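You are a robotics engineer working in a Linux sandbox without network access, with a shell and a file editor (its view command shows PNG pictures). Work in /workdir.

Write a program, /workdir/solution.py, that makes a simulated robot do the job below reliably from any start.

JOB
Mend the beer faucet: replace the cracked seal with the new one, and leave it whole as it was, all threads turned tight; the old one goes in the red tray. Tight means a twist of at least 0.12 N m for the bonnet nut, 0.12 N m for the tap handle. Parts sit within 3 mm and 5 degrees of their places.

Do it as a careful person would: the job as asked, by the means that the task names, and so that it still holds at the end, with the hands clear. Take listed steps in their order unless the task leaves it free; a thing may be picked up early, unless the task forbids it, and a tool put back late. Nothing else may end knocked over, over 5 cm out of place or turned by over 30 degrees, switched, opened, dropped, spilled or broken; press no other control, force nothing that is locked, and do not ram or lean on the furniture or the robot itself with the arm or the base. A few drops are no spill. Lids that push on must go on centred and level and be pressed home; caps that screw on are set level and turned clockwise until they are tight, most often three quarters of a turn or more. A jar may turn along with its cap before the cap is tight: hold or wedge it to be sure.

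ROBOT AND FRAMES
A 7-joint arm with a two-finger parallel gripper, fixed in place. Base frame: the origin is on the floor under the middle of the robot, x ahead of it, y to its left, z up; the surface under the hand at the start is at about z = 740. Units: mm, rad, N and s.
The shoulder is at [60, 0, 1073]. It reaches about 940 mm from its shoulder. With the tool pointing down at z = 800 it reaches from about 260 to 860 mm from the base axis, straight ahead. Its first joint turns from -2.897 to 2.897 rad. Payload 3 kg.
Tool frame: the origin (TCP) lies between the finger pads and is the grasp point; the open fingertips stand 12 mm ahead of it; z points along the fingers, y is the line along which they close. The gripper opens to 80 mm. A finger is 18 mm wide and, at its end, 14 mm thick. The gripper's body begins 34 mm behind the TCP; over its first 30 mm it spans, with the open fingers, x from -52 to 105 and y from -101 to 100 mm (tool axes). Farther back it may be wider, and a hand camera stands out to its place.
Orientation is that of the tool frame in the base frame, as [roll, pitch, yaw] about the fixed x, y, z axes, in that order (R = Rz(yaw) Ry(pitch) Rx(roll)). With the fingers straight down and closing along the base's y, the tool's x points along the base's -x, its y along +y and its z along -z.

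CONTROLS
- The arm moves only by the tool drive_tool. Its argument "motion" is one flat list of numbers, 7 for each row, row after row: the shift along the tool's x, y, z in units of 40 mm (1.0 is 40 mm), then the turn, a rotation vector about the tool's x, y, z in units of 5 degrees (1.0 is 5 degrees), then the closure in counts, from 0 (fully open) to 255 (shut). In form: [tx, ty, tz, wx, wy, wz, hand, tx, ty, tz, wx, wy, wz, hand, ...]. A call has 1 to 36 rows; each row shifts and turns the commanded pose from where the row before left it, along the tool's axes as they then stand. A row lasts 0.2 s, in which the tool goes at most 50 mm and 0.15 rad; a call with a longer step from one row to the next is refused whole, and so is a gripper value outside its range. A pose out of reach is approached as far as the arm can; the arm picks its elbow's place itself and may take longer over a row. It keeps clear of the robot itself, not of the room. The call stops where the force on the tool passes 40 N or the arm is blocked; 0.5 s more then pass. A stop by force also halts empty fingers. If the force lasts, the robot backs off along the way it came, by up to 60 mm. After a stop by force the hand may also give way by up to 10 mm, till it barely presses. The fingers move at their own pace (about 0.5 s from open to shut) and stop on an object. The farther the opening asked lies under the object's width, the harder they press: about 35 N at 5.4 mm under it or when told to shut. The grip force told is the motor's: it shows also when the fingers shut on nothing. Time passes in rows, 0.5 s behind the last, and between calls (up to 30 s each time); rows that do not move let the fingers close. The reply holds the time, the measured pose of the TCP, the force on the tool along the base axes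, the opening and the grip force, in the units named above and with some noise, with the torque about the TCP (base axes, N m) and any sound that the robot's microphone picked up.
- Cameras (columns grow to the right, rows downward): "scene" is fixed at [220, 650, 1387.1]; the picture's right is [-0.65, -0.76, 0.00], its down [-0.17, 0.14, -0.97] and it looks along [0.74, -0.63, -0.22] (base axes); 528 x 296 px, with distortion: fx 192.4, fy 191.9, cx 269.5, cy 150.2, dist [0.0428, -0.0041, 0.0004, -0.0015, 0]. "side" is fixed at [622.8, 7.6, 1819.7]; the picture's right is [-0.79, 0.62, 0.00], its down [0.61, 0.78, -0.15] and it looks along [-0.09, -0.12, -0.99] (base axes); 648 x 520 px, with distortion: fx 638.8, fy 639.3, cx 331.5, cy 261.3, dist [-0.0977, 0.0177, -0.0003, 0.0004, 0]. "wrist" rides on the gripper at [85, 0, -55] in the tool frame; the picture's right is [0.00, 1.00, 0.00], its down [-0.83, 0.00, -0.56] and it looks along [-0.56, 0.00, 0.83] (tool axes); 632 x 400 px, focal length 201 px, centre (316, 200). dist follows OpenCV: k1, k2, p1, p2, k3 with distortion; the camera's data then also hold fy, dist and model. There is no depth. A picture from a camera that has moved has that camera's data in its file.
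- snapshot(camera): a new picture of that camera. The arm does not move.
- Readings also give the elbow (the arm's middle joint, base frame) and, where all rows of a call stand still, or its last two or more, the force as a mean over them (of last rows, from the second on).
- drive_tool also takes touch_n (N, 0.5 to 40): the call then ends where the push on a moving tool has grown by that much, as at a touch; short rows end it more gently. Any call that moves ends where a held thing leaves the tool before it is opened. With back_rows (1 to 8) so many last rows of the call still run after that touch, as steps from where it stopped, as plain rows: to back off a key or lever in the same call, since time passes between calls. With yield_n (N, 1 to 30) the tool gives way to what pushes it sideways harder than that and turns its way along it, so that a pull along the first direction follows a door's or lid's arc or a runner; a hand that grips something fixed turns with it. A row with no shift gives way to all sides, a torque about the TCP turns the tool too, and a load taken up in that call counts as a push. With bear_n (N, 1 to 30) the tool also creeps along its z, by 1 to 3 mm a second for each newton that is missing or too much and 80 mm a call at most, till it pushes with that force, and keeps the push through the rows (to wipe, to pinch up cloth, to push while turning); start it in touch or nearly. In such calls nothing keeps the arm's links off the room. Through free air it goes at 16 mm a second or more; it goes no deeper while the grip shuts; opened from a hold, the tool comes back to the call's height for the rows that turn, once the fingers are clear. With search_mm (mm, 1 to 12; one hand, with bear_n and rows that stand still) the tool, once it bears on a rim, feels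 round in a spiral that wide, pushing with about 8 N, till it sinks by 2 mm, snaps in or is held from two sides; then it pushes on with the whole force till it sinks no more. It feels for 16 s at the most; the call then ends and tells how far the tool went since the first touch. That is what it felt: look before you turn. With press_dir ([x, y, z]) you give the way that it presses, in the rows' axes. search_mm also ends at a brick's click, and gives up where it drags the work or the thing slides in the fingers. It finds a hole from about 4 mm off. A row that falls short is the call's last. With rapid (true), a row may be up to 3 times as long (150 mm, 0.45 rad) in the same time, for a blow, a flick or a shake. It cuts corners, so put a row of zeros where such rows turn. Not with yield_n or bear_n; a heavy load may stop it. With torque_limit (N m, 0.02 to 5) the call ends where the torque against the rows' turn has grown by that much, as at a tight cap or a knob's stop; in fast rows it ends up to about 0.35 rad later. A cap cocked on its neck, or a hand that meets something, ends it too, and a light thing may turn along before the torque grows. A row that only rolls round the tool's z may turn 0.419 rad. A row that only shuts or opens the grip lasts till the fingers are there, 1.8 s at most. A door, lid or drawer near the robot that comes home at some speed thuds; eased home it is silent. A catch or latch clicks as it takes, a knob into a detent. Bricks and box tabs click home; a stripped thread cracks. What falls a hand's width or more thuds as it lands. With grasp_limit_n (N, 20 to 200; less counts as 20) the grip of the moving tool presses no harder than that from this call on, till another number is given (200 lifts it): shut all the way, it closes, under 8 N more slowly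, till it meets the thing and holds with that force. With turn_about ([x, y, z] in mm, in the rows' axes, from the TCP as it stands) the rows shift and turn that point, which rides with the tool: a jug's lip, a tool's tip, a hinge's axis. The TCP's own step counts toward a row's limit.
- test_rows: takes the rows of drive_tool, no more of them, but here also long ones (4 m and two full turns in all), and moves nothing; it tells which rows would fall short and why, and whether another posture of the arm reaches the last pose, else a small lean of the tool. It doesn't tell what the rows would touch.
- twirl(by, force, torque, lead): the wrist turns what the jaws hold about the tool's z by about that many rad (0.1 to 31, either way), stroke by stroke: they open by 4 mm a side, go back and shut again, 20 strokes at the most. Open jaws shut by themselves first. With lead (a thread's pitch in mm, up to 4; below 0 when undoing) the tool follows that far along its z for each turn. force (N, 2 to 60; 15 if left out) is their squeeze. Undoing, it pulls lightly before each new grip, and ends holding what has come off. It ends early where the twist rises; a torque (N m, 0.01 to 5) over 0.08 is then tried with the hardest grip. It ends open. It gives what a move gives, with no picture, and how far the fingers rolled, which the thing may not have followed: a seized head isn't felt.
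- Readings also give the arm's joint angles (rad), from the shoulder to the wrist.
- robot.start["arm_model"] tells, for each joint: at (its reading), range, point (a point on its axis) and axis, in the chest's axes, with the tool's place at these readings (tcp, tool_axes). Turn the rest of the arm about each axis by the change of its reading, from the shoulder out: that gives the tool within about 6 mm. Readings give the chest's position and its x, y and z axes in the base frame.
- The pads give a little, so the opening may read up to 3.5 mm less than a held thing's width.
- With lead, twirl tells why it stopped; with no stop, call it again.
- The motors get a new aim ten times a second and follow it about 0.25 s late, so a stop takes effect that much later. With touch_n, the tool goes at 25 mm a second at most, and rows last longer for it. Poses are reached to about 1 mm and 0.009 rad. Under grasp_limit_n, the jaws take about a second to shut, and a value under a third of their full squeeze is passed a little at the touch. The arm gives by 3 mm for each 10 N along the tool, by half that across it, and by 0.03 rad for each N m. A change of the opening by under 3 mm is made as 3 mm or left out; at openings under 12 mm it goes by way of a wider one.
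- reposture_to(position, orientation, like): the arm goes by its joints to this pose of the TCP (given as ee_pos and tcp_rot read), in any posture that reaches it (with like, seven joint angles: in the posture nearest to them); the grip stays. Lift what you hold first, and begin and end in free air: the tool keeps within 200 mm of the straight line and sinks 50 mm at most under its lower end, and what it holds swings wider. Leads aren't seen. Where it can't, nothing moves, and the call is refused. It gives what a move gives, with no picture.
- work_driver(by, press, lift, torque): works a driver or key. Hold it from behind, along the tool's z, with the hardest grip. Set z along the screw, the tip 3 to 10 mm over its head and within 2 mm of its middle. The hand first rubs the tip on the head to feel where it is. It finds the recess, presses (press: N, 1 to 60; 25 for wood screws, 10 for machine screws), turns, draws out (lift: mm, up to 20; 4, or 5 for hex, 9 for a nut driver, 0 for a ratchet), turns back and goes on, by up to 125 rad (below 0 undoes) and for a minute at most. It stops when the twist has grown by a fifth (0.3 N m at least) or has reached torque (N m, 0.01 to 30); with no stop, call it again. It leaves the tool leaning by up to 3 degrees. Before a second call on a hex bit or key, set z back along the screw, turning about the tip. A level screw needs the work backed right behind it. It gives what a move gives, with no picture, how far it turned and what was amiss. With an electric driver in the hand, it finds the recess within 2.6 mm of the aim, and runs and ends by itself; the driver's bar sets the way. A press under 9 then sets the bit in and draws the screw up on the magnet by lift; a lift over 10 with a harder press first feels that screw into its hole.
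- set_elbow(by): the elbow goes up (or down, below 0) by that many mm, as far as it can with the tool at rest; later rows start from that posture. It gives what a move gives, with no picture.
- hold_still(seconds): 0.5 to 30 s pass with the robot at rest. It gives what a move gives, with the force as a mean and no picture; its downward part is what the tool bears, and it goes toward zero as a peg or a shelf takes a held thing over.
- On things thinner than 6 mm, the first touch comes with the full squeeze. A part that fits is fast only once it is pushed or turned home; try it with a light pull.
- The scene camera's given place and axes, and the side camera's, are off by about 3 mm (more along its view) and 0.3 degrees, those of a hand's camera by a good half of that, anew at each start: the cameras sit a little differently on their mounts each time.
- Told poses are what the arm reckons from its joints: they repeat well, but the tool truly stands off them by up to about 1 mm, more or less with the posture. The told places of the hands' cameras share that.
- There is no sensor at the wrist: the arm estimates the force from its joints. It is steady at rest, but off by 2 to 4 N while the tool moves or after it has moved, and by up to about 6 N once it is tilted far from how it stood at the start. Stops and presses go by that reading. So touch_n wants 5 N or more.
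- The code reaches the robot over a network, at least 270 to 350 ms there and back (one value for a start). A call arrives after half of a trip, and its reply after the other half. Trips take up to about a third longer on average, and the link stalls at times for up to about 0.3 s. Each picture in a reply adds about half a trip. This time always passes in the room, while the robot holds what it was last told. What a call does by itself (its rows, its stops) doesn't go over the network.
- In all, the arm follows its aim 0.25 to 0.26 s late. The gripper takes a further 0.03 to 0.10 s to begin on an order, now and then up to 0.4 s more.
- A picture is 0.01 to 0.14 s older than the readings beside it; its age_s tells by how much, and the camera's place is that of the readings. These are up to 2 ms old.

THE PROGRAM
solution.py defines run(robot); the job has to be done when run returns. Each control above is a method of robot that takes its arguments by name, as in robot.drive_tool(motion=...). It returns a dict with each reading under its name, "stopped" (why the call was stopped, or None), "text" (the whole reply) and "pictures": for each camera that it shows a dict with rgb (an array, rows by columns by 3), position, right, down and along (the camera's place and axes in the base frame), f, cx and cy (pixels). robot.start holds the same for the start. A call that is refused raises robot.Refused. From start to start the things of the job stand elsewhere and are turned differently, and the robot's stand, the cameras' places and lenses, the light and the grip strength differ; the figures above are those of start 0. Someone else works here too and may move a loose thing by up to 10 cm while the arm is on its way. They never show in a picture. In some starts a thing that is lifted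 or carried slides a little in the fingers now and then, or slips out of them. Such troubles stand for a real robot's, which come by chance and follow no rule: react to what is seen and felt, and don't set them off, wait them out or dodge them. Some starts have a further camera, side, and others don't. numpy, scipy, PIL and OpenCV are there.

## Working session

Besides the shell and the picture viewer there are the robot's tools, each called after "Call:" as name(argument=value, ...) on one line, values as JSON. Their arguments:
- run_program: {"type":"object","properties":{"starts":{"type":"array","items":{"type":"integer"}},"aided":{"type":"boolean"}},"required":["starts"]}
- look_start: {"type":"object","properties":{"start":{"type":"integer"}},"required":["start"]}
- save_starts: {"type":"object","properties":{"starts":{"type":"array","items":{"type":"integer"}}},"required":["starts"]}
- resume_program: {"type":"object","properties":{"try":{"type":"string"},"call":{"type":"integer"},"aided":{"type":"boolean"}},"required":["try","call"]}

Start 0 reads:
t: 0.0
ee_pos: [488.5, 51.0, 1246.5]
tcp_rot: [3.142, 0.0, -3.141]
ft_force: [0.0, 0.0, 0.0]
torque: [0.0, 0.0, 0.0]
grip_width: 80.1
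gripper_force: 0.1
joint angles: [0.049, -0.394, 0.056, 2.03, 0.021, 1.504, 0.099]
elbow: [13.8, 2.0, 1396.0]
chest position: [-0.1, -0.1, 1073.1]
chest axes: [[1.0, 0.0, 0.0], [0.0, 1.0, 0.0], [0.0, 0.0, 1.0]]
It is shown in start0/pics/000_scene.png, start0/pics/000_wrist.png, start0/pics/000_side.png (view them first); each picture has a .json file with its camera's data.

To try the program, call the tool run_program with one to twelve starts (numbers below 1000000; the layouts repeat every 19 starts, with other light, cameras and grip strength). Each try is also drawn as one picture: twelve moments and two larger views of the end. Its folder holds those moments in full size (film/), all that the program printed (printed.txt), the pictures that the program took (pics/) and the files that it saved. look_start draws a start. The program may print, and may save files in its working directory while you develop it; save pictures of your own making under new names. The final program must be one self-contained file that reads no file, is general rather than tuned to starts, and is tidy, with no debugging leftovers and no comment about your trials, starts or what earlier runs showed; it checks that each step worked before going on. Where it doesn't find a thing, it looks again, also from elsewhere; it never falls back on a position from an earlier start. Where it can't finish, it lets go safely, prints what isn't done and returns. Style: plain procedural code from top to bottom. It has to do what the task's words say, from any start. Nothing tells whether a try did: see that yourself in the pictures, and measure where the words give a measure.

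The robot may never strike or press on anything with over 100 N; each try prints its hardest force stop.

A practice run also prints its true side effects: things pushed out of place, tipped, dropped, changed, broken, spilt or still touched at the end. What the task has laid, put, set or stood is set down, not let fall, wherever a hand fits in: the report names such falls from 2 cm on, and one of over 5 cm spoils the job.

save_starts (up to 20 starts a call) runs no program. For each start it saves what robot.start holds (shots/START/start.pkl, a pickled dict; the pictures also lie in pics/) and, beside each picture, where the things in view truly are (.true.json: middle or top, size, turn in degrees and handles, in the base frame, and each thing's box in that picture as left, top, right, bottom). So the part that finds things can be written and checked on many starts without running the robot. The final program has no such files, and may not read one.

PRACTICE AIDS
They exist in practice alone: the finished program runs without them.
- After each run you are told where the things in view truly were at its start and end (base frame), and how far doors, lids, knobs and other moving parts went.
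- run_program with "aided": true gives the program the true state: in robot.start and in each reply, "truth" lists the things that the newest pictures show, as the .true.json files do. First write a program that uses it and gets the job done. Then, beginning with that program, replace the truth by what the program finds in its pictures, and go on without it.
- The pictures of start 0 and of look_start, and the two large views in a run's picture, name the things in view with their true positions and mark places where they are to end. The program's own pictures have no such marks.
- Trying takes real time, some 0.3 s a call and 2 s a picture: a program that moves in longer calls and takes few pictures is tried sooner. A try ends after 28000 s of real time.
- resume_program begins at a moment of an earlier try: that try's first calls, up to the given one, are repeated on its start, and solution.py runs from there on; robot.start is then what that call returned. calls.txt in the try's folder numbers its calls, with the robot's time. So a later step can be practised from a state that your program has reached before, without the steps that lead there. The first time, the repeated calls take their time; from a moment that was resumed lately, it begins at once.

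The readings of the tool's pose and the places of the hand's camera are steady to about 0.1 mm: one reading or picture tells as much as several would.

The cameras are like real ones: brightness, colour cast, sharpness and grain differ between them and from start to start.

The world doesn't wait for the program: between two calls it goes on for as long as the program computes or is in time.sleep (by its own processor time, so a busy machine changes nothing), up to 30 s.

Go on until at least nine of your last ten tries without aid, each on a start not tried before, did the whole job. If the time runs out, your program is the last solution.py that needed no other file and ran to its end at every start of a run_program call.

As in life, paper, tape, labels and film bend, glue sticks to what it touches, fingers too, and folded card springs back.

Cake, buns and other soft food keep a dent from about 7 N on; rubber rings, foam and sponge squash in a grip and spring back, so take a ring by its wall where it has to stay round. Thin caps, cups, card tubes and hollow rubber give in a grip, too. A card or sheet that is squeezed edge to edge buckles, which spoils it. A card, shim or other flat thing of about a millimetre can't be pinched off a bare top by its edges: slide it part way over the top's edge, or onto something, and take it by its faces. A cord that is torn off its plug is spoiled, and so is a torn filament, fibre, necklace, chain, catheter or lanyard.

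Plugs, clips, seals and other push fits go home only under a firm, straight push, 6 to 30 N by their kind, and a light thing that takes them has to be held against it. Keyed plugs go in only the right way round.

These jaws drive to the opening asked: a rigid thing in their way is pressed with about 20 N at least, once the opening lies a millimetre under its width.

```bash
cd /workdir; ls -laR . | head -50; cat start0/pics/*.json; nproc; free -g; python3 -c "import numpy, scipy, cv2, PIL; print(numpy.__version__, scipy.__version__, cv2.__version__, PIL.__version__)"; python3 --version
```

```text
.:
total 16
drwxr-xr-x  4 agent agent 4096 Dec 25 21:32 .
drwxr-xr-x 22 root  root  4096 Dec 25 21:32 ..
drwxr-xr-x  2 agent agent 4096 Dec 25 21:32 pics
drwxr-xr-x  3 agent agent 4096 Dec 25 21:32 start0

./pics:
total 8
drwxr-xr-x 2 agent agent 4096 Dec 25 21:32 .
drwxr-xr-x 4 agent agent 4096 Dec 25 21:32 ..

./start0:
total 12
drwxr-xr-x 3 agent agent 4096 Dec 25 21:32 .
drwxr-xr-x 4 agent agent 4096 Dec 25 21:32 ..
drwxr-xr-x 2 agent agent 4096 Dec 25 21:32 pics

./start0/pics:
total 1168
drwxr-xr-x 2 agent agent   4096 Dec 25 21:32 .
drwxr-xr-x 3 agent agent   4096 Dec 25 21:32 ..
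-rw-r--r-- 1 agent agent    273 Jan  1  1970 000_scene.json
-rw-r--r-- 1 agent agent 297726 Jan  1  1970 000_scene.png
-rw-r--r-- 1 agent agent    272 Jan  1  1970 000_side.json
-rw-r--r-- 1 agent agent 500498 Jan  1  1970 000_side.png
-rw-r--r-- 1 agent agent    192 Jan  1  1970 000_wrist.json
-rw-r--r-- 1 agent agent 371997 Jan  1  1970 000_wrist.png
{"position": [220.0, 650.0, 1387.1], "right": [-0.6476, -0.762, 0.0], "down": [-0.1695, 0.144, -0.975], "along": [0.7429, -0.6314, -0.2224], "f": 192.4, "cx": 269.5, "cy": 150.2, "fy": 191.9, "dist": [0.0428, -0.0041, 0.0004, -0.0015, 0], "model": "radial", "age_s": 0.111}{"position": [622.8, 7.6, 1819.7], "right": [-0.7865, 0.6176, 0.0], "down": [0.6109, 0.7778, -0.1478], "along": [-0.0913, -0.1162, -0.989], "f": 638.8, "cx": 331.5, "cy": 261.3, "fy": 639.3, "dist": [-0.0977, 0.0177, -0.0003, 0.0004, 0], "model": "radial", "age_s": 0.126}{"position": [403.6, 50.7, 1301.8], "right": [0.0004, 1.0, -0.0001], "down": [0.8265, -0.0003, 0.563], "along": [0.563, -0.0004, -0.8265], "f": 201.4, "cx": 316.0, "cy": 200.0, "age_s": 0.106}2
               total        used        free      shared  buff/cache   available
Mem:               3           0           3           0           0           3
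Swap:              0           0           0
2.3.5 1.16.1 4.12.0 12.3.0
Python 3.13.15
```

View /workdir/start0/pics/000_scene.png

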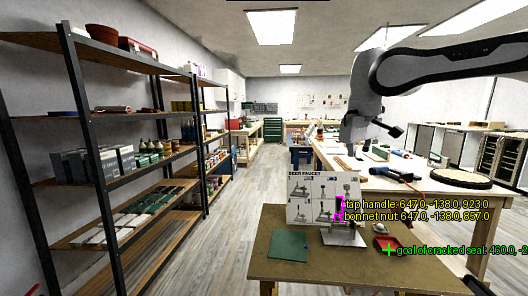

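View /workdir/start0/pics/000_wrist.png

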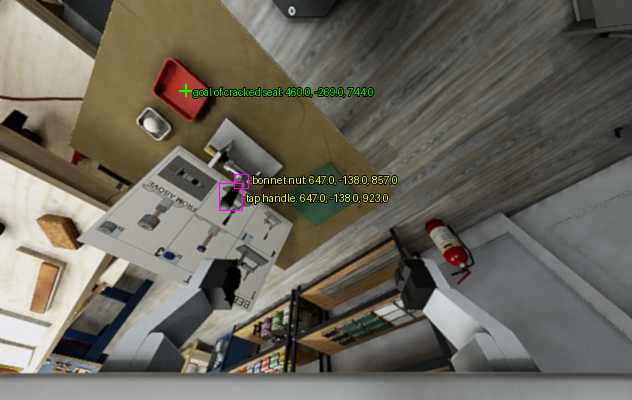

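View /workdir/start0/pics/000_side.png

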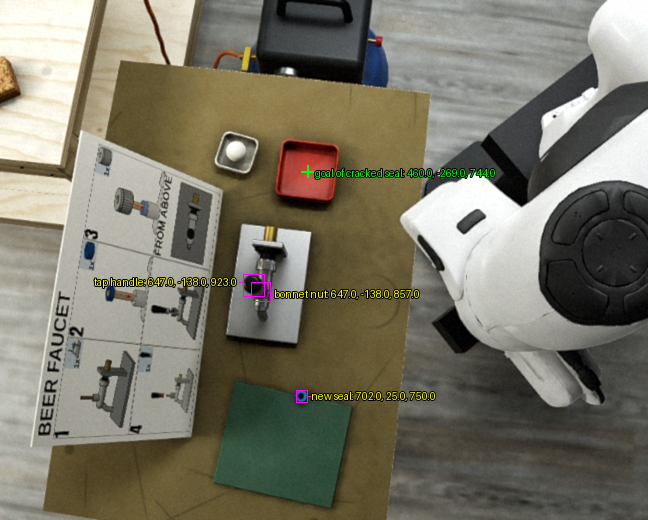

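Call:
save_starts(starts=[0,1,2,3,4,5,6,7,8,9,10,11,12,13,14,15,16,17,18])

```text
shots/0: start.pkl, pics/000_scene.true.json, pics/000_wrist.true.json, pics/000_side.true.json
shots/1: start.pkl, pics/000_scene.true.json, pics/000_wrist.true.json, pics/000_side.true.json
shots/2: start.pkl, pics/000_scene.true.json, pics/000_wrist.true.json, pics/000_side.true.json
shots/3: start.pkl, pics/000_scene.true.json, pics/000_wrist.true.json, pics/000_side.true.json
shots/4: start.pkl, pics/000_scene.true.json, pics/000_wrist.true.json, pics/000_side.true.json
shots/5: start.pkl, pics/000_scene.true.json, pics/000_wrist.true.json, pics/000_side.true.json
shots/6: start.pkl, pics/000_scene.true.json, pics/000_wrist.true.json, pics/000_side.true.json
shots/7: start.pkl, pics/000_scene.true.json, pics/000_wrist.true.json, pics/000_side.true.json
shots/8: start.pkl, pics/000_scene.true.json, pics/000_wrist.true.json, pics/000_side.true.json
shots/9: start.pkl, pics/000_scene.true.json, pics/000_wrist.true.json, pics/000_side.true.json
shots/10: start.pkl, pics/000_scene.true.json, pics/000_wrist.true.json, pics/000_side.true.json
shots/11: start.pkl, pics/000_scene.true.json, pics/000_wrist.true.json, pics/000_side.true.json
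shots/12: start.pkl, pics/000_scene.true.json, pics/000_wrist.true.json, pics/000_side.true.json
shots/13: start.pkl, pics/000_scene.true.json, pics/000_wrist.true.json, pics/000_side.true.json
shots/14: start.pkl, pics/000_scene.true.json, pics/000_wrist.true.json, pics/000_side.true.json
shots/15: start.pkl, pics/000_scene.true.json, pics/000_wrist.true.json, pics/000_side.true.json
shots/16: start.pkl, pics/000_scene.true.json, pics/000_wrist.true.json, pics/000_side.true.json
shots/17: start.pkl, pics/000_scene.true.json, pics/000_wrist.true.json, pics/000_side.true.json
shots/18: start.pkl, pics/000_scene.true.json, pics/000_wrist.true.json, pics/000_side.true.json
```

Call:
look_start(start=1)

```text
t: 0.0
ee_pos: [355.7, 233.8, 1169.6]
tcp_rot: [-3.142, 0.0, 3.142]
ft_force: [0.0, 0.0, 0.0]
torque: [0.0, 0.0, 0.0]
grip_width: 80.0
gripper_force: 0.1
joint angles: [0.627, -0.578, 0.035, 2.375, 0.019, 1.344, 0.651]
elbow: [-25.8, -58.1, 1383.1]
chest position: [-0.1, 0.0, 1073.0]
chest axes: [[1.0, 0.0002, 0.0], [-0.0002, 1.0, 0.0], [0.0, 0.0, 1.0]]
pictures: runs/002_start1/pics/000_scene.png, runs/002_start1/pics/000_wrist.png, runs/002_start1/pics/000_side.png
```

```bash
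cd /workdir; ls -R shots/0 runs; for f in shots/0/pics/*.true.json; do echo $f; cat $f; echo; done; python3 -c "
import pickle
s=pickle.load(open('shots/0/start.pkl','rb'))
for k,v in s.items():
    if k=='pictures':
        for c,p in v.items(): print(c,{a:(b if a!='rgb' else b.shape) for a,b in p.items()})
    else: print(k,v)
"
```

```text
runs:
002_start1

runs/002_start1:
pics

runs/002_start1/pics:
000_scene.json
000_scene.png
000_side.json
000_side.png
000_wrist.json
000_wrist.png

shots/0:
pics
start.pkl

shots/0/pics:
000_scene.json
000_scene.png
000_scene.true.json
000_side.json
000_side.png
000_side.true.json
000_wrist.json
000_wrist.png
000_wrist.true.json
shots/0/pics/000_scene.true.json
{"time_s": 0.0, "things": [{"name": "new seal", "centre": [702.0, 25.0, 750.0], "size": [18.0, 18.0, 8.0], "yaw": 121.0, "tilt": 0, "foot_top_z": [746.0, 754.0]}, {"name": "bonnet nut", "centre": [647.0, -138.0, 857.0], "size": [27.0, 27.0, 21.0], "yaw": -135.0, "tilt": 0, "foot_top_z": [847.0, 868.0], "box": [334, 214, 340, 221]}, {"name": "tap handle", "centre": [647.0, -138.0, 923.0], "size": [26.0, 26.0, 82.0], "yaw": -135.0, "tilt": 0, "foot_top_z": [882.0, 964.0], "box": [335, 196, 342, 214]}, {"name": "faucet scrap", "top": [460.0, -269.0, 744.0], "size": [94.0, 94.0], "yaw": -135.0}]}
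shots/0/pics/000_side.true.json
{"time_s": 0.0, "things": [{"name": "new seal", "centre": [702.0, 25.0, 750.0], "size": [18.0, 18.0, 8.0], "yaw": 121.0, "tilt": 0, "foot_top_z": [746.0, 754.0], "box": [296, 390, 307, 402]}, {"name": "bonnet nut", "centre": [647.0, -138.0, 857.0], "size": [27.0, 27.0, 21.0], "yaw": -135.0, "tilt": 0, "foot_top_z": [847.0, 868.0], "box": [251, 282, 270, 301]}, {"name": "tap handle", "centre": [647.0, -138.0, 923.0], "size": [26.0, 26.0, 82.0], "yaw": -135.0, "tilt": 0, "foot_top_z": [882.0, 964.0], "box": [243, 274, 264, 296]}, {"name": "faucet scrap", "top": [460.0, -269.0, 744.0], "size": [94.0, 94.0], "yaw": -135.0}]}
shots/0/pics/000_wrist.true.json
{"time_s": 0.0, "things": [{"name": "new seal", "centre": [702.0, 25.0, 750.0], "size": [18.0, 18.0, 8.0], "yaw": 121.0, "tilt": 0, "foot_top_z": [746.0, 754.0]}, {"name": "bonnet nut", "centre": [647.0, -138.0, 857.0], "size": [27.0, 27.0, 21.0], "yaw": -135.0, "tilt": 0, "foot_top_z": [847.0, 868.0], "box": [234, 174, 248, 188]}, {"name": "tap handle", "centre": [647.0, -138.0, 923.0], "size": [26.0, 26.0, 82.0], "yaw": -135.0, "tilt": 0, "foot_top_z": [882.0, 964.0], "box": [219, 183, 242, 210]}, {"name": "faucet scrap", "top": [460.0, -269.0, 744.0], "size": [94.0, 94.0], "yaw": -135.0}]}
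stopped None
text t: 0.0
ee_pos: [488.5, 51.0, 1246.5]
tcp_rot: [3.142, 0.0, -3.141]
ft_force: [0.0, 0.0, 0.0]
torque: [0.0, 0.0, 0.0]
grip_width: 80.1
gripper_force: 0.1
joint angles: [0.049, -0.394, 0.056, 2.03, 0.021, 1.504, 0.099]
elbow: [13.8, 2.0, 1396.0]
chest position: [-0.1, -0.1, 1073.1]
chest axes: [[1.0, 0.0, 0.0], [0.0, 1.0, 0.0], [0.0, 0.0, 1.0]]
t 0.0
ee_pos [488.5, 51.0, 1246.5]
tcp_rot [3.142, 0.0, -3.141]
ft_force [0.0, 0.0, 0.0]
torque [0.0, 0.0, 0.0]
grip_width 80.1
gripper_force 0.1
joint angles [0.049, -0.394, 0.056, 2.03, 0.021, 1.504, 0.099]
elbow [13.8, 2.0, 1396.0]
chest position [-0.1, -0.1, 1073.1]
chest axes [[1.0, 0.0, 0.0], [0.0, 1.0, 0.0], [0.0, 0.0, 1.0]]
scene {'position': array([ 220. ,  650. , 1387.1]), 'right': array([-0.6476, -0.762 ,  0.    ]), 'down': array([-0.1695,  0.144 , -0.975 ]), 'along': array([ 0.7429, -0.6314, -0.2224]), 'f': 192.4, 'cx': 269.5, 'cy': 150.2, 'fy': 191.9, 'dist': array([ 0.0428, -0.0041,  0.0004, -0.0015,  0.    ]), 'model': 'radial', 'age_s': 0.111, 'rgb': (296, 528, 3)}
wrist {'position': array([ 403.6,   50.7, 1301.8]), 'right': array([ 4.e-04,  1.e+00, -1.e-04]), 'down': array([ 8.265e-01, -3.000e-04,  5.630e-01]), 'along': array([ 5.630e-01, -4.000e-04, -8.265e-01]), 'f': 201.4, 'cx': 316.0, 'cy': 200.0, 'age_s': 0.106, 'rgb': (400, 632, 3)}
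side {'position': array([ 622.8,    7.6, 1819.7]), 'right': array([-0.7865,  0.6176,  0.    ]), 'down': array([ 0.6109,  0.7778, -0.1478]), 'along': array([-0.0913, -0.1162, -0.989 ]), 'f': 638.8, 'cx': 331.5, 'cy': 261.3, 'fy': 639.3, 'dist': array([-0.0977,  0.0177, -0.0003,  0.0004,  0.    ]), 'model': 'radial', 'age_s': 0.126, 'rgb': (520, 648, 3)}
arm_model {'at': [0.04887, -0.39444, 0.0555, 2.03052, 0.02112, 1.505, 0.09879], 'range': [[-2.86234, 2.86234], [-1.72788, 1.72788], [-2.86234, 2.86234], [0.10472, 3.03687], [-2.86234, 2.86234], [-0.57596, 3.12414], [-3.64774, 2.07694]], 'point': [[60.0, 0.0, 0.0], [60.0, 0.0, 0.0], [-61.3, -5.9, 291.7], [14.4, 2.4, 323.4], [400.9, 42.4, 380.4], [400.9, 42.4, 380.4], [488.5, 51.1, 273.5]], 'axis': [[0.0, 0.0, 1.0], [-0.0489, 0.9988, 0.0], [-0.3839, -0.0188, 0.9232], [-0.1, 0.9948, -0.0213], [0.993, 0.0984, -0.0657], [-0.0987, 0.9951, -0.0003], [0.0, -0.0003, -1.0]], 'slides': [False, False, False, False, False, False, False], 'tcp': [488.5, 51.0, 173.5], 'tool_axes': [[-1.0, 0.0, 0.0], [0.0, 1.0, -0.0003], [0.0, -0.0003, -1.0]]}
```

View /workdir/runs/002_start1/pics/000_side.png

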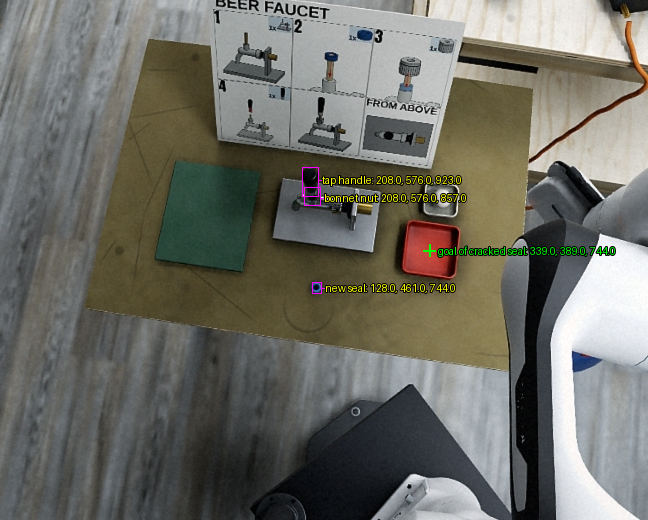

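View /workdir/runs/002_start1/pics/000_wrist.png

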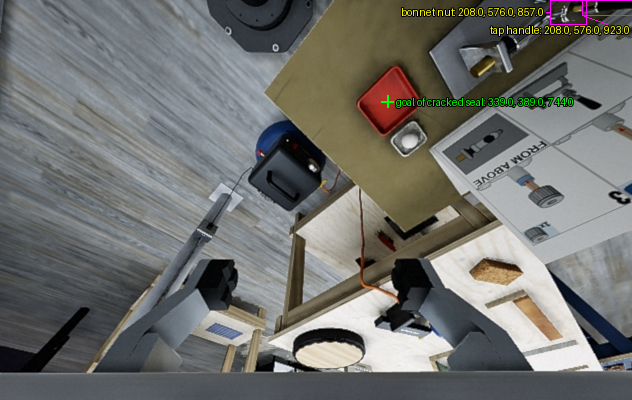

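```bash
cd /workdir; mkdir -p v; cat > mont.py <<'E'
import pickle, numpy as np, cv2, json
from PIL import Image
for cam,cols in (('side',3),('wrist',3),('scene',4)):
    ims=[]
    for i in range(19):
        s=pickle.load(open(f'shots/{i}/start.pkl','rb'))
        if cam in s['pictures']:
            im=s['pictures'][cam]['rgb'].copy()
            if cam=='side': im=cv2.resize(im,(648,520))
            if cam=='scene': im=cv2.resize(im,(528,296))
            if cam=='wrist': im=cv2.resize(im,(632,400))
            cv2.putText(im,str(i),(5,25),0,1,(255,255,0),2)
            ims.append(im)
    n=9 if cam!='scene' else 20
    for k in range(0,len(ims),n):
        sub=ims[k:k+n]
        while len(sub)%cols: sub.append(np.zeros_like(ims[0]))
        Image.fromarray(np.vstack([np.hstack(sub[j:j+cols]) for j in range(0,len(sub),cols)])).save(f'v/m_{cam}_{k//n}.png')
for i in range(19):
    s=pickle.load(open(f'shots/{i}/start.pkl','rb'))
    print(i,s['ee_pos'],s['tcp_rot'],{c:(p['rgb'].shape[:2],round(p['f']),np.round(p['position']).tolist()) for c,p in s['pictures'].items()})
    t=json.load(open(f'shots/{i}/pics/000_side.true.json'))
    print('    ',[(x['name'],x.get('centre',x.get('top')),x['size'],x['yaw']) for x in t['things']])
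E
python3 mont.py; ls v
```

```text
0 [488.5, 51.0, 1246.5] [3.142, 0.0, -3.141] {'scene': ((296, 528), 192, [220.0, 650.0, 1387.0]), 'wrist': ((400, 632), 201, [404.0, 51.0, 1302.0]), 'side': ((520, 648), 639, [623.0, 8.0, 1820.0])}
     [('new seal', [702.0, 25.0, 750.0], [18.0, 18.0, 8.0], 121.0), ('bonnet nut', [647.0, -138.0, 857.0], [27.0, 27.0, 21.0], -135.0), ('tap handle', [647.0, -138.0, 923.0], [26.0, 26.0, 82.0], -135.0), ('faucet scrap', [460.0, -269.0, 744.0], [94.0, 94.0], -135.0)]
1 [355.7, 233.8, 1169.6] [-3.142, 0.0, 3.142] {'scene': ((296, 528), 192, [220.0, -500.0, 1547.0]), 'wrist': ((400, 632), 201, [270.0, 234.0, 1225.0]), 'side': ((520, 648), 608, [37.0, 292.0, 1848.0])}
     [('new seal', [128.0, 461.0, 744.0], [18.0, 18.0, 8.0], 71.0), ('bonnet nut', [208.0, 576.0, 857.0], [27.0, 27.0, 21.0], -45.0), ('tap handle', [208.0, 576.0, 923.0], [26.0, 26.0, 82.0], -45.0), ('faucet scrap', [339.0, 389.0, 744.0], [94.0, 94.0], -45.0)]
2 [-78.4, 471.3, 1158.8] [3.141, 0.0, -3.141] {'scene': ((296, 528), 236, [400.0, -500.0, 1387.0]), 'wrist': ((400, 632), 201, [-164.0, 471.0, 1214.0]), 'side': ((520, 648), 565, [31.0, 292.0, 1818.0])}
     [('new seal', [164.0, 462.0, 744.0], [18.0, 18.0, 8.0], -121.0), ('bonnet nut', [244.0, 612.0, 857.0], [27.0, 27.0, 21.0], -45.0), ('tap handle', [244.0, 612.0, 923.0], [26.0, 26.0, 82.0], -45.0), ('faucet scrap', [375.0, 424.0, 744.0], [94.0, 94.0], -45.0)]
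3 [-194.3, 361.4, 1153.8] [-3.141, 0.0, -3.141] {'scene': ((296, 528), 191, [400.0, -500.0, 1547.0]), 'wrist': ((400, 632), 201, [-279.0, 362.0, 1209.0]), 'side': ((520, 648), 639, [-11.0, 317.0, 1852.0])}
     [('new seal', [48.0, 604.0, 744.0], [18.0, 18.0, 8.0], -143.0), ('bonnet nut', [173.0, 612.0, 857.0], [27.0, 27.0, 21.0], -45.0), ('tap handle', [173.0, 612.0, 923.0], [26.0, 26.0, 82.0], -45.0), ('faucet scrap', [304.0, 424.0, 744.0], [94.0, 94.0], -45.0)]
4 [109.6, 378.3, 1234.1] [3.141, 0.0, -3.141] {'scene': ((296, 528), 199, [220.0, -500.0, 1547.0]), 'wrist': ((400, 632), 201, [24.0, 378.0, 1290.0]), 'side': ((520, 648), 590, [8.0, 419.0, 1796.0])}
     [('new seal', [163.0, 579.0, 744.0], [18.0, 18.0, 8.0], 172.0), ('bonnet nut', [279.0, 647.0, 857.0], [27.0, 27.0, 21.0], -45.0), ('tap handle', [279.0, 647.0, 923.0], [26.0, 26.0, 82.0], -45.0), ('faucet scrap', [410.0, 460.0, 744.0], [94.0, 94.0], -45.0)]
5 [255.1, 457.3, 1225.9] [-3.141, 0.0, -3.141] {'scene': ((296, 528), 242, [400.0, 650.0, 1547.0]), 'wrist': ((400, 632), 201, [170.0, 457.0, 1281.0]), 'side': ((520, 648), 639, [429.0, 436.0, 1836.0])}
     [('new seal', [437.0, 536.0, 750.0], [18.0, 18.0, 8.0], 169.0), ('bonnet nut', [555.0, 310.0, 857.0], [27.0, 27.0, 21.0], -90.0), ('tap handle', [555.0, 310.0, 923.0], [26.0, 26.0, 82.0], -90.0), ('faucet scrap', [515.0, 85.0, 744.0], [94.0, 94.0], -90.0)]
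6 [90.3, 431.2, 1155.8] [3.14, 0.0, -3.142] {'scene': ((296, 528), 209, [400.0, -650.0, 1387.0]), 'wrist': ((400, 632), 201, [5.0, 431.0, 1211.0]), 'side': ((520, 648), 553, [9.0, 504.0, 1826.0])}
     [('new seal', [113.0, 636.0, 744.0], [18.0, 18.0, 8.0], -68.0), ('bonnet nut', [315.0, 682.0, 857.0], [27.0, 27.0, 21.0], -45.0), ('tap handle', [315.0, 682.0, 923.0], [26.0, 26.0, 82.0], -45.0), ('faucet scrap', [445.0, 495.0, 744.0], [94.0, 94.0], -45.0)]
7 [148.3, 519.9, 1225.2] [3.139, 0.0, 3.14] {'scene': ((296, 528), 226, [400.0, -650.0, 1387.0]), 'wrist': ((400, 632), 201, [63.0, 520.0, 1280.0]), 'side': ((520, 648), 639, [124.0, 703.0, 1794.0])}
     [('new seal', [132.0, 800.0, 750.0], [18.0, 18.0, 8.0], -111.0), ('bonnet nut', [244.0, 682.0, 857.0], [27.0, 27.0, 21.0], -45.0), ('tap handle', [244.0, 682.0, 923.0], [26.0, 26.0, 82.0], -45.0), ('faucet scrap', [375.0, 495.0, 744.0], [94.0, 94.0], -45.0)]
8 [400.8, 90.2, 1159.1] [-3.141, 0.002, 3.14] {'scene': ((296, 528), 220, [50.0, 500.0, 1387.0]), 'wrist': ((400, 632), 201, [316.0, 90.0, 1214.0]), 'side': ((520, 648), 526, [504.0, 308.0, 1838.0])}
     [('new seal', [390.0, 279.0, 744.0], [18.0, 18.0, 8.0], 152.0), ('bonnet nut', [505.0, 260.0, 857.0], [27.0, 27.0, 21.0], -90.0), ('tap handle', [505.0, 260.0, 923.0], [26.0, 26.0, 82.0], -90.0), ('faucet scrap', [465.0, 35.0, 744.0], [94.0, 94.0], -90.0), ('red tray', [465.0, 35.0, 752.0], [100.0, 100.0, 25.0], -90.0), ('beer faucet', [505.0, 235.0, 819.0], [190.0, 120.0, 158.0], -90.0)]
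9 [410.6, 279.8, 1167.7] [-3.141, 0.0, 3.141] {'scene': ((296, 528), 207, [220.0, -500.0, 1547.0]), 'wrist': ((400, 632), 201, [326.0, 280.0, 1223.0]), 'side': ((520, 648), 592, [28.0, 542.0, 1781.0])}
     [('new seal', [187.0, 685.0, 750.0], [18.0, 18.0, 8.0], -144.0), ('bonnet nut', [350.0, 647.0, 857.0], [27.0, 27.0, 21.0], -45.0), ('tap handle', [350.0, 647.0, 923.0], [26.0, 26.0, 82.0], -45.0), ('faucet scrap', [481.0, 460.0, 744.0], [94.0, 94.0], -45.0)]
10 [66.2, 485.1, 1166.3] [-3.141, 0.0, 3.141] {'scene': ((296, 528), 194, [400.0, -650.0, 1547.0]), 'wrist': ((400, 632), 201, [-18.0, 485.0, 1221.0]), 'side': ((520, 648), 639, [-176.0, 799.0, 2106.0])}
     [('new seal', [-9.0, 809.0, 750.0], [18.0, 18.0, 8.0], -24.0), ('bonnet nut', [173.0, 682.0, 857.0], [27.0, 27.0, 21.0], -45.0), ('tap handle', [173.0, 682.0, 923.0], [26.0, 26.0, 82.0], -45.0), ('faucet scrap', [304.0, 495.0, 744.0], [94.0, 94.0], -45.0)]
11 [407.5, 92.1, 1205.8] [3.141, 0.0, 3.141] {'scene': ((296, 528), 217, [50.0, 650.0, 1387.0]), 'wrist': ((400, 632), 201, [322.0, 92.0, 1261.0]), 'side': ((520, 648), 639, [191.0, 327.0, 1809.0])}
     [('new seal', [409.0, 295.0, 744.0], [18.0, 18.0, 8.0], -54.0), ('bonnet nut', [505.0, 310.0, 857.0], [27.0, 27.0, 21.0], -90.0), ('tap handle', [505.0, 310.0, 923.0], [26.0, 26.0, 82.0], -90.0), ('faucet scrap', [465.0, 85.0, 744.0], [94.0, 94.0], -90.0)]
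12 [402.5, 252.7, 1220.5] [-3.142, 0.003, -3.14] {'scene': ((296, 528), 232, [50.0, 500.0, 1547.0]), 'wrist': ((400, 632), 201, [318.0, 253.0, 1276.0]), 'side': ((520, 648), 639, [509.0, 359.0, 1822.0])}
     [('new seal', [375.0, 218.0, 744.0], [18.0, 18.0, 8.0], -152.0), ('bonnet nut', [505.0, 310.0, 857.0], [27.0, 27.0, 21.0], -90.0), ('tap handle', [505.0, 310.0, 923.0], [26.0, 26.0, 82.0], -90.0), ('faucet scrap', [465.0, 85.0, 744.0], [94.0, 94.0], -90.0)]
13 [378.1, 389.7, 1225.2] [-3.141, 0.0, 3.142] {'scene': ((296, 528), 183, [220.0, 500.0, 1387.0]), 'wrist': ((400, 632), 201, [294.0, 390.0, 1280.0]), 'side': ((520, 648), 598, [10.0, 955.0, 1151.0])}
     [('new seal', [472.0, 338.0, 744.0], [18.0, 18.0, 8.0], 0.0), ('bonnet nut', [605.0, 260.0, 857.0], [27.0, 27.0, 21.0], -90.0), ('tap handle', [605.0, 260.0, 923.0], [26.0, 26.0, 82.0], -90.0), ('faucet scrap', [565.0, 35.0, 744.0], [94.0, 94.0], -90.0)]
14 [390.1, 315.2, 1233.6] [-3.14, -0.002, -3.142] {'scene': ((296, 528), 183, [50.0, 500.0, 1547.0]), 'wrist': ((400, 632), 201, [305.0, 316.0, 1289.0]), 'side': ((520, 648), 631, [77.0, 447.0, 1821.0])}
     [('new seal', [190.0, 659.0, 744.0], [18.0, 18.0, 8.0], 115.0), ('bonnet nut', [315.0, 682.0, 857.0], [27.0, 27.0, 21.0], -45.0), ('tap handle', [315.0, 682.0, 923.0], [26.0, 26.0, 82.0], -45.0), ('faucet scrap', [445.0, 495.0, 744.0], [94.0, 94.0], -45.0)]
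15 [371.3, 319.0, 1179.7] [3.141, 0.0, 3.14] {'scene': ((296, 528), 231, [50.0, 650.0, 1547.0]), 'wrist': ((400, 632), 201, [286.0, 319.0, 1235.0]), 'side': ((520, 648), 639, [191.0, 542.0, 1803.0])}
     [('new seal', [368.0, 252.0, 744.0], [18.0, 18.0, 8.0], 159.0), ('bonnet nut', [555.0, 360.0, 857.0], [27.0, 27.0, 21.0], -90.0), ('tap handle', [555.0, 360.0, 923.0], [26.0, 26.0, 82.0], -90.0), ('faucet scrap', [515.0, 135.0, 744.0], [94.0, 94.0], -90.0), ('beer faucet', [555.0, 335.0, 819.0], [190.0, 120.0, 158.0], -90.0)]
16 [424.1, 279.4, 1232.0] [-3.141, 0.0, 3.142] {'scene': ((296, 528), 166, [50.0, 650.0, 1387.0]), 'wrist': ((400, 632), 201, [339.0, 280.0, 1287.0]), 'side': ((520, 648), 605, [493.0, 581.0, 1805.0])}
     [('new seal', [523.0, 660.0, 750.0], [18.0, 18.0, 8.0], 102.0), ('bonnet nut', [605.0, 410.0, 857.0], [27.0, 27.0, 21.0], -90.0), ('tap handle', [605.0, 410.0, 923.0], [26.0, 26.0, 82.0], -90.0), ('faucet scrap', [565.0, 185.0, 744.0], [94.0, 94.0], -90.0)]
17 [175.9, 403.5, 1139.2] [-3.14, 0.0, 3.141] {'scene': ((296, 528), 241, [400.0, -500.0, 1547.0]), 'wrist': ((400, 632), 201, [92.0, 404.0, 1195.0]), 'side': ((520, 648), 639, [110.0, 294.0, 1821.0])}
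     [('new seal', [38.0, 649.0, 750.0], [18.0, 18.0, 8.0], 151.0), ('bonnet nut', [279.0, 647.0, 857.0], [27.0, 27.0, 21.0], -45.0), ('tap handle', [279.0, 647.0, 923.0], [26.0, 26.0, 82.0], -45.0), ('faucet scrap', [410.0, 460.0, 744.0], [94.0, 94.0], -45.0), ('beer faucet', [297.0, 629.0, 819.0], [190.0, 120.0, 158.0], -45.0)]
18 [355.7, 205.5, 1145.1] [3.14, 0.0, -3.141] {'scene': ((296, 528), 223, [50.0, -500.0, 1547.0]), 'wrist': ((400, 632), 201, [271.0, 205.0, 1200.0]), 'side': ((520, 648), 589, [496.0, 491.0, 1809.0])}
     [('new seal', [408.0, 621.0, 750.0], [18.0, 18.0, 8.0], -99.0), ('bonnet nut', [505.0, 360.0, 857.0], [27.0, 27.0, 21.0], -90.0), ('tap handle', [505.0, 360.0, 923.0], [26.0, 26.0, 82.0], -90.0), ('faucet scrap', [465.0, 135.0, 744.0], [94.0, 94.0], -90.0), ('red tray', [465.0, 135.0, 752.0], [100.0, 100.0, 25.0], -90.0), ('beer faucet', [505.0, 335.0, 819.0], [190.0, 120.0, 158.0], -90.0)]
m_scene_0.png
m_side_0.png
m_side_1.png
m_side_2.png
m_wrist_0.png
m_wrist_1.png
m_wrist_2.png
```

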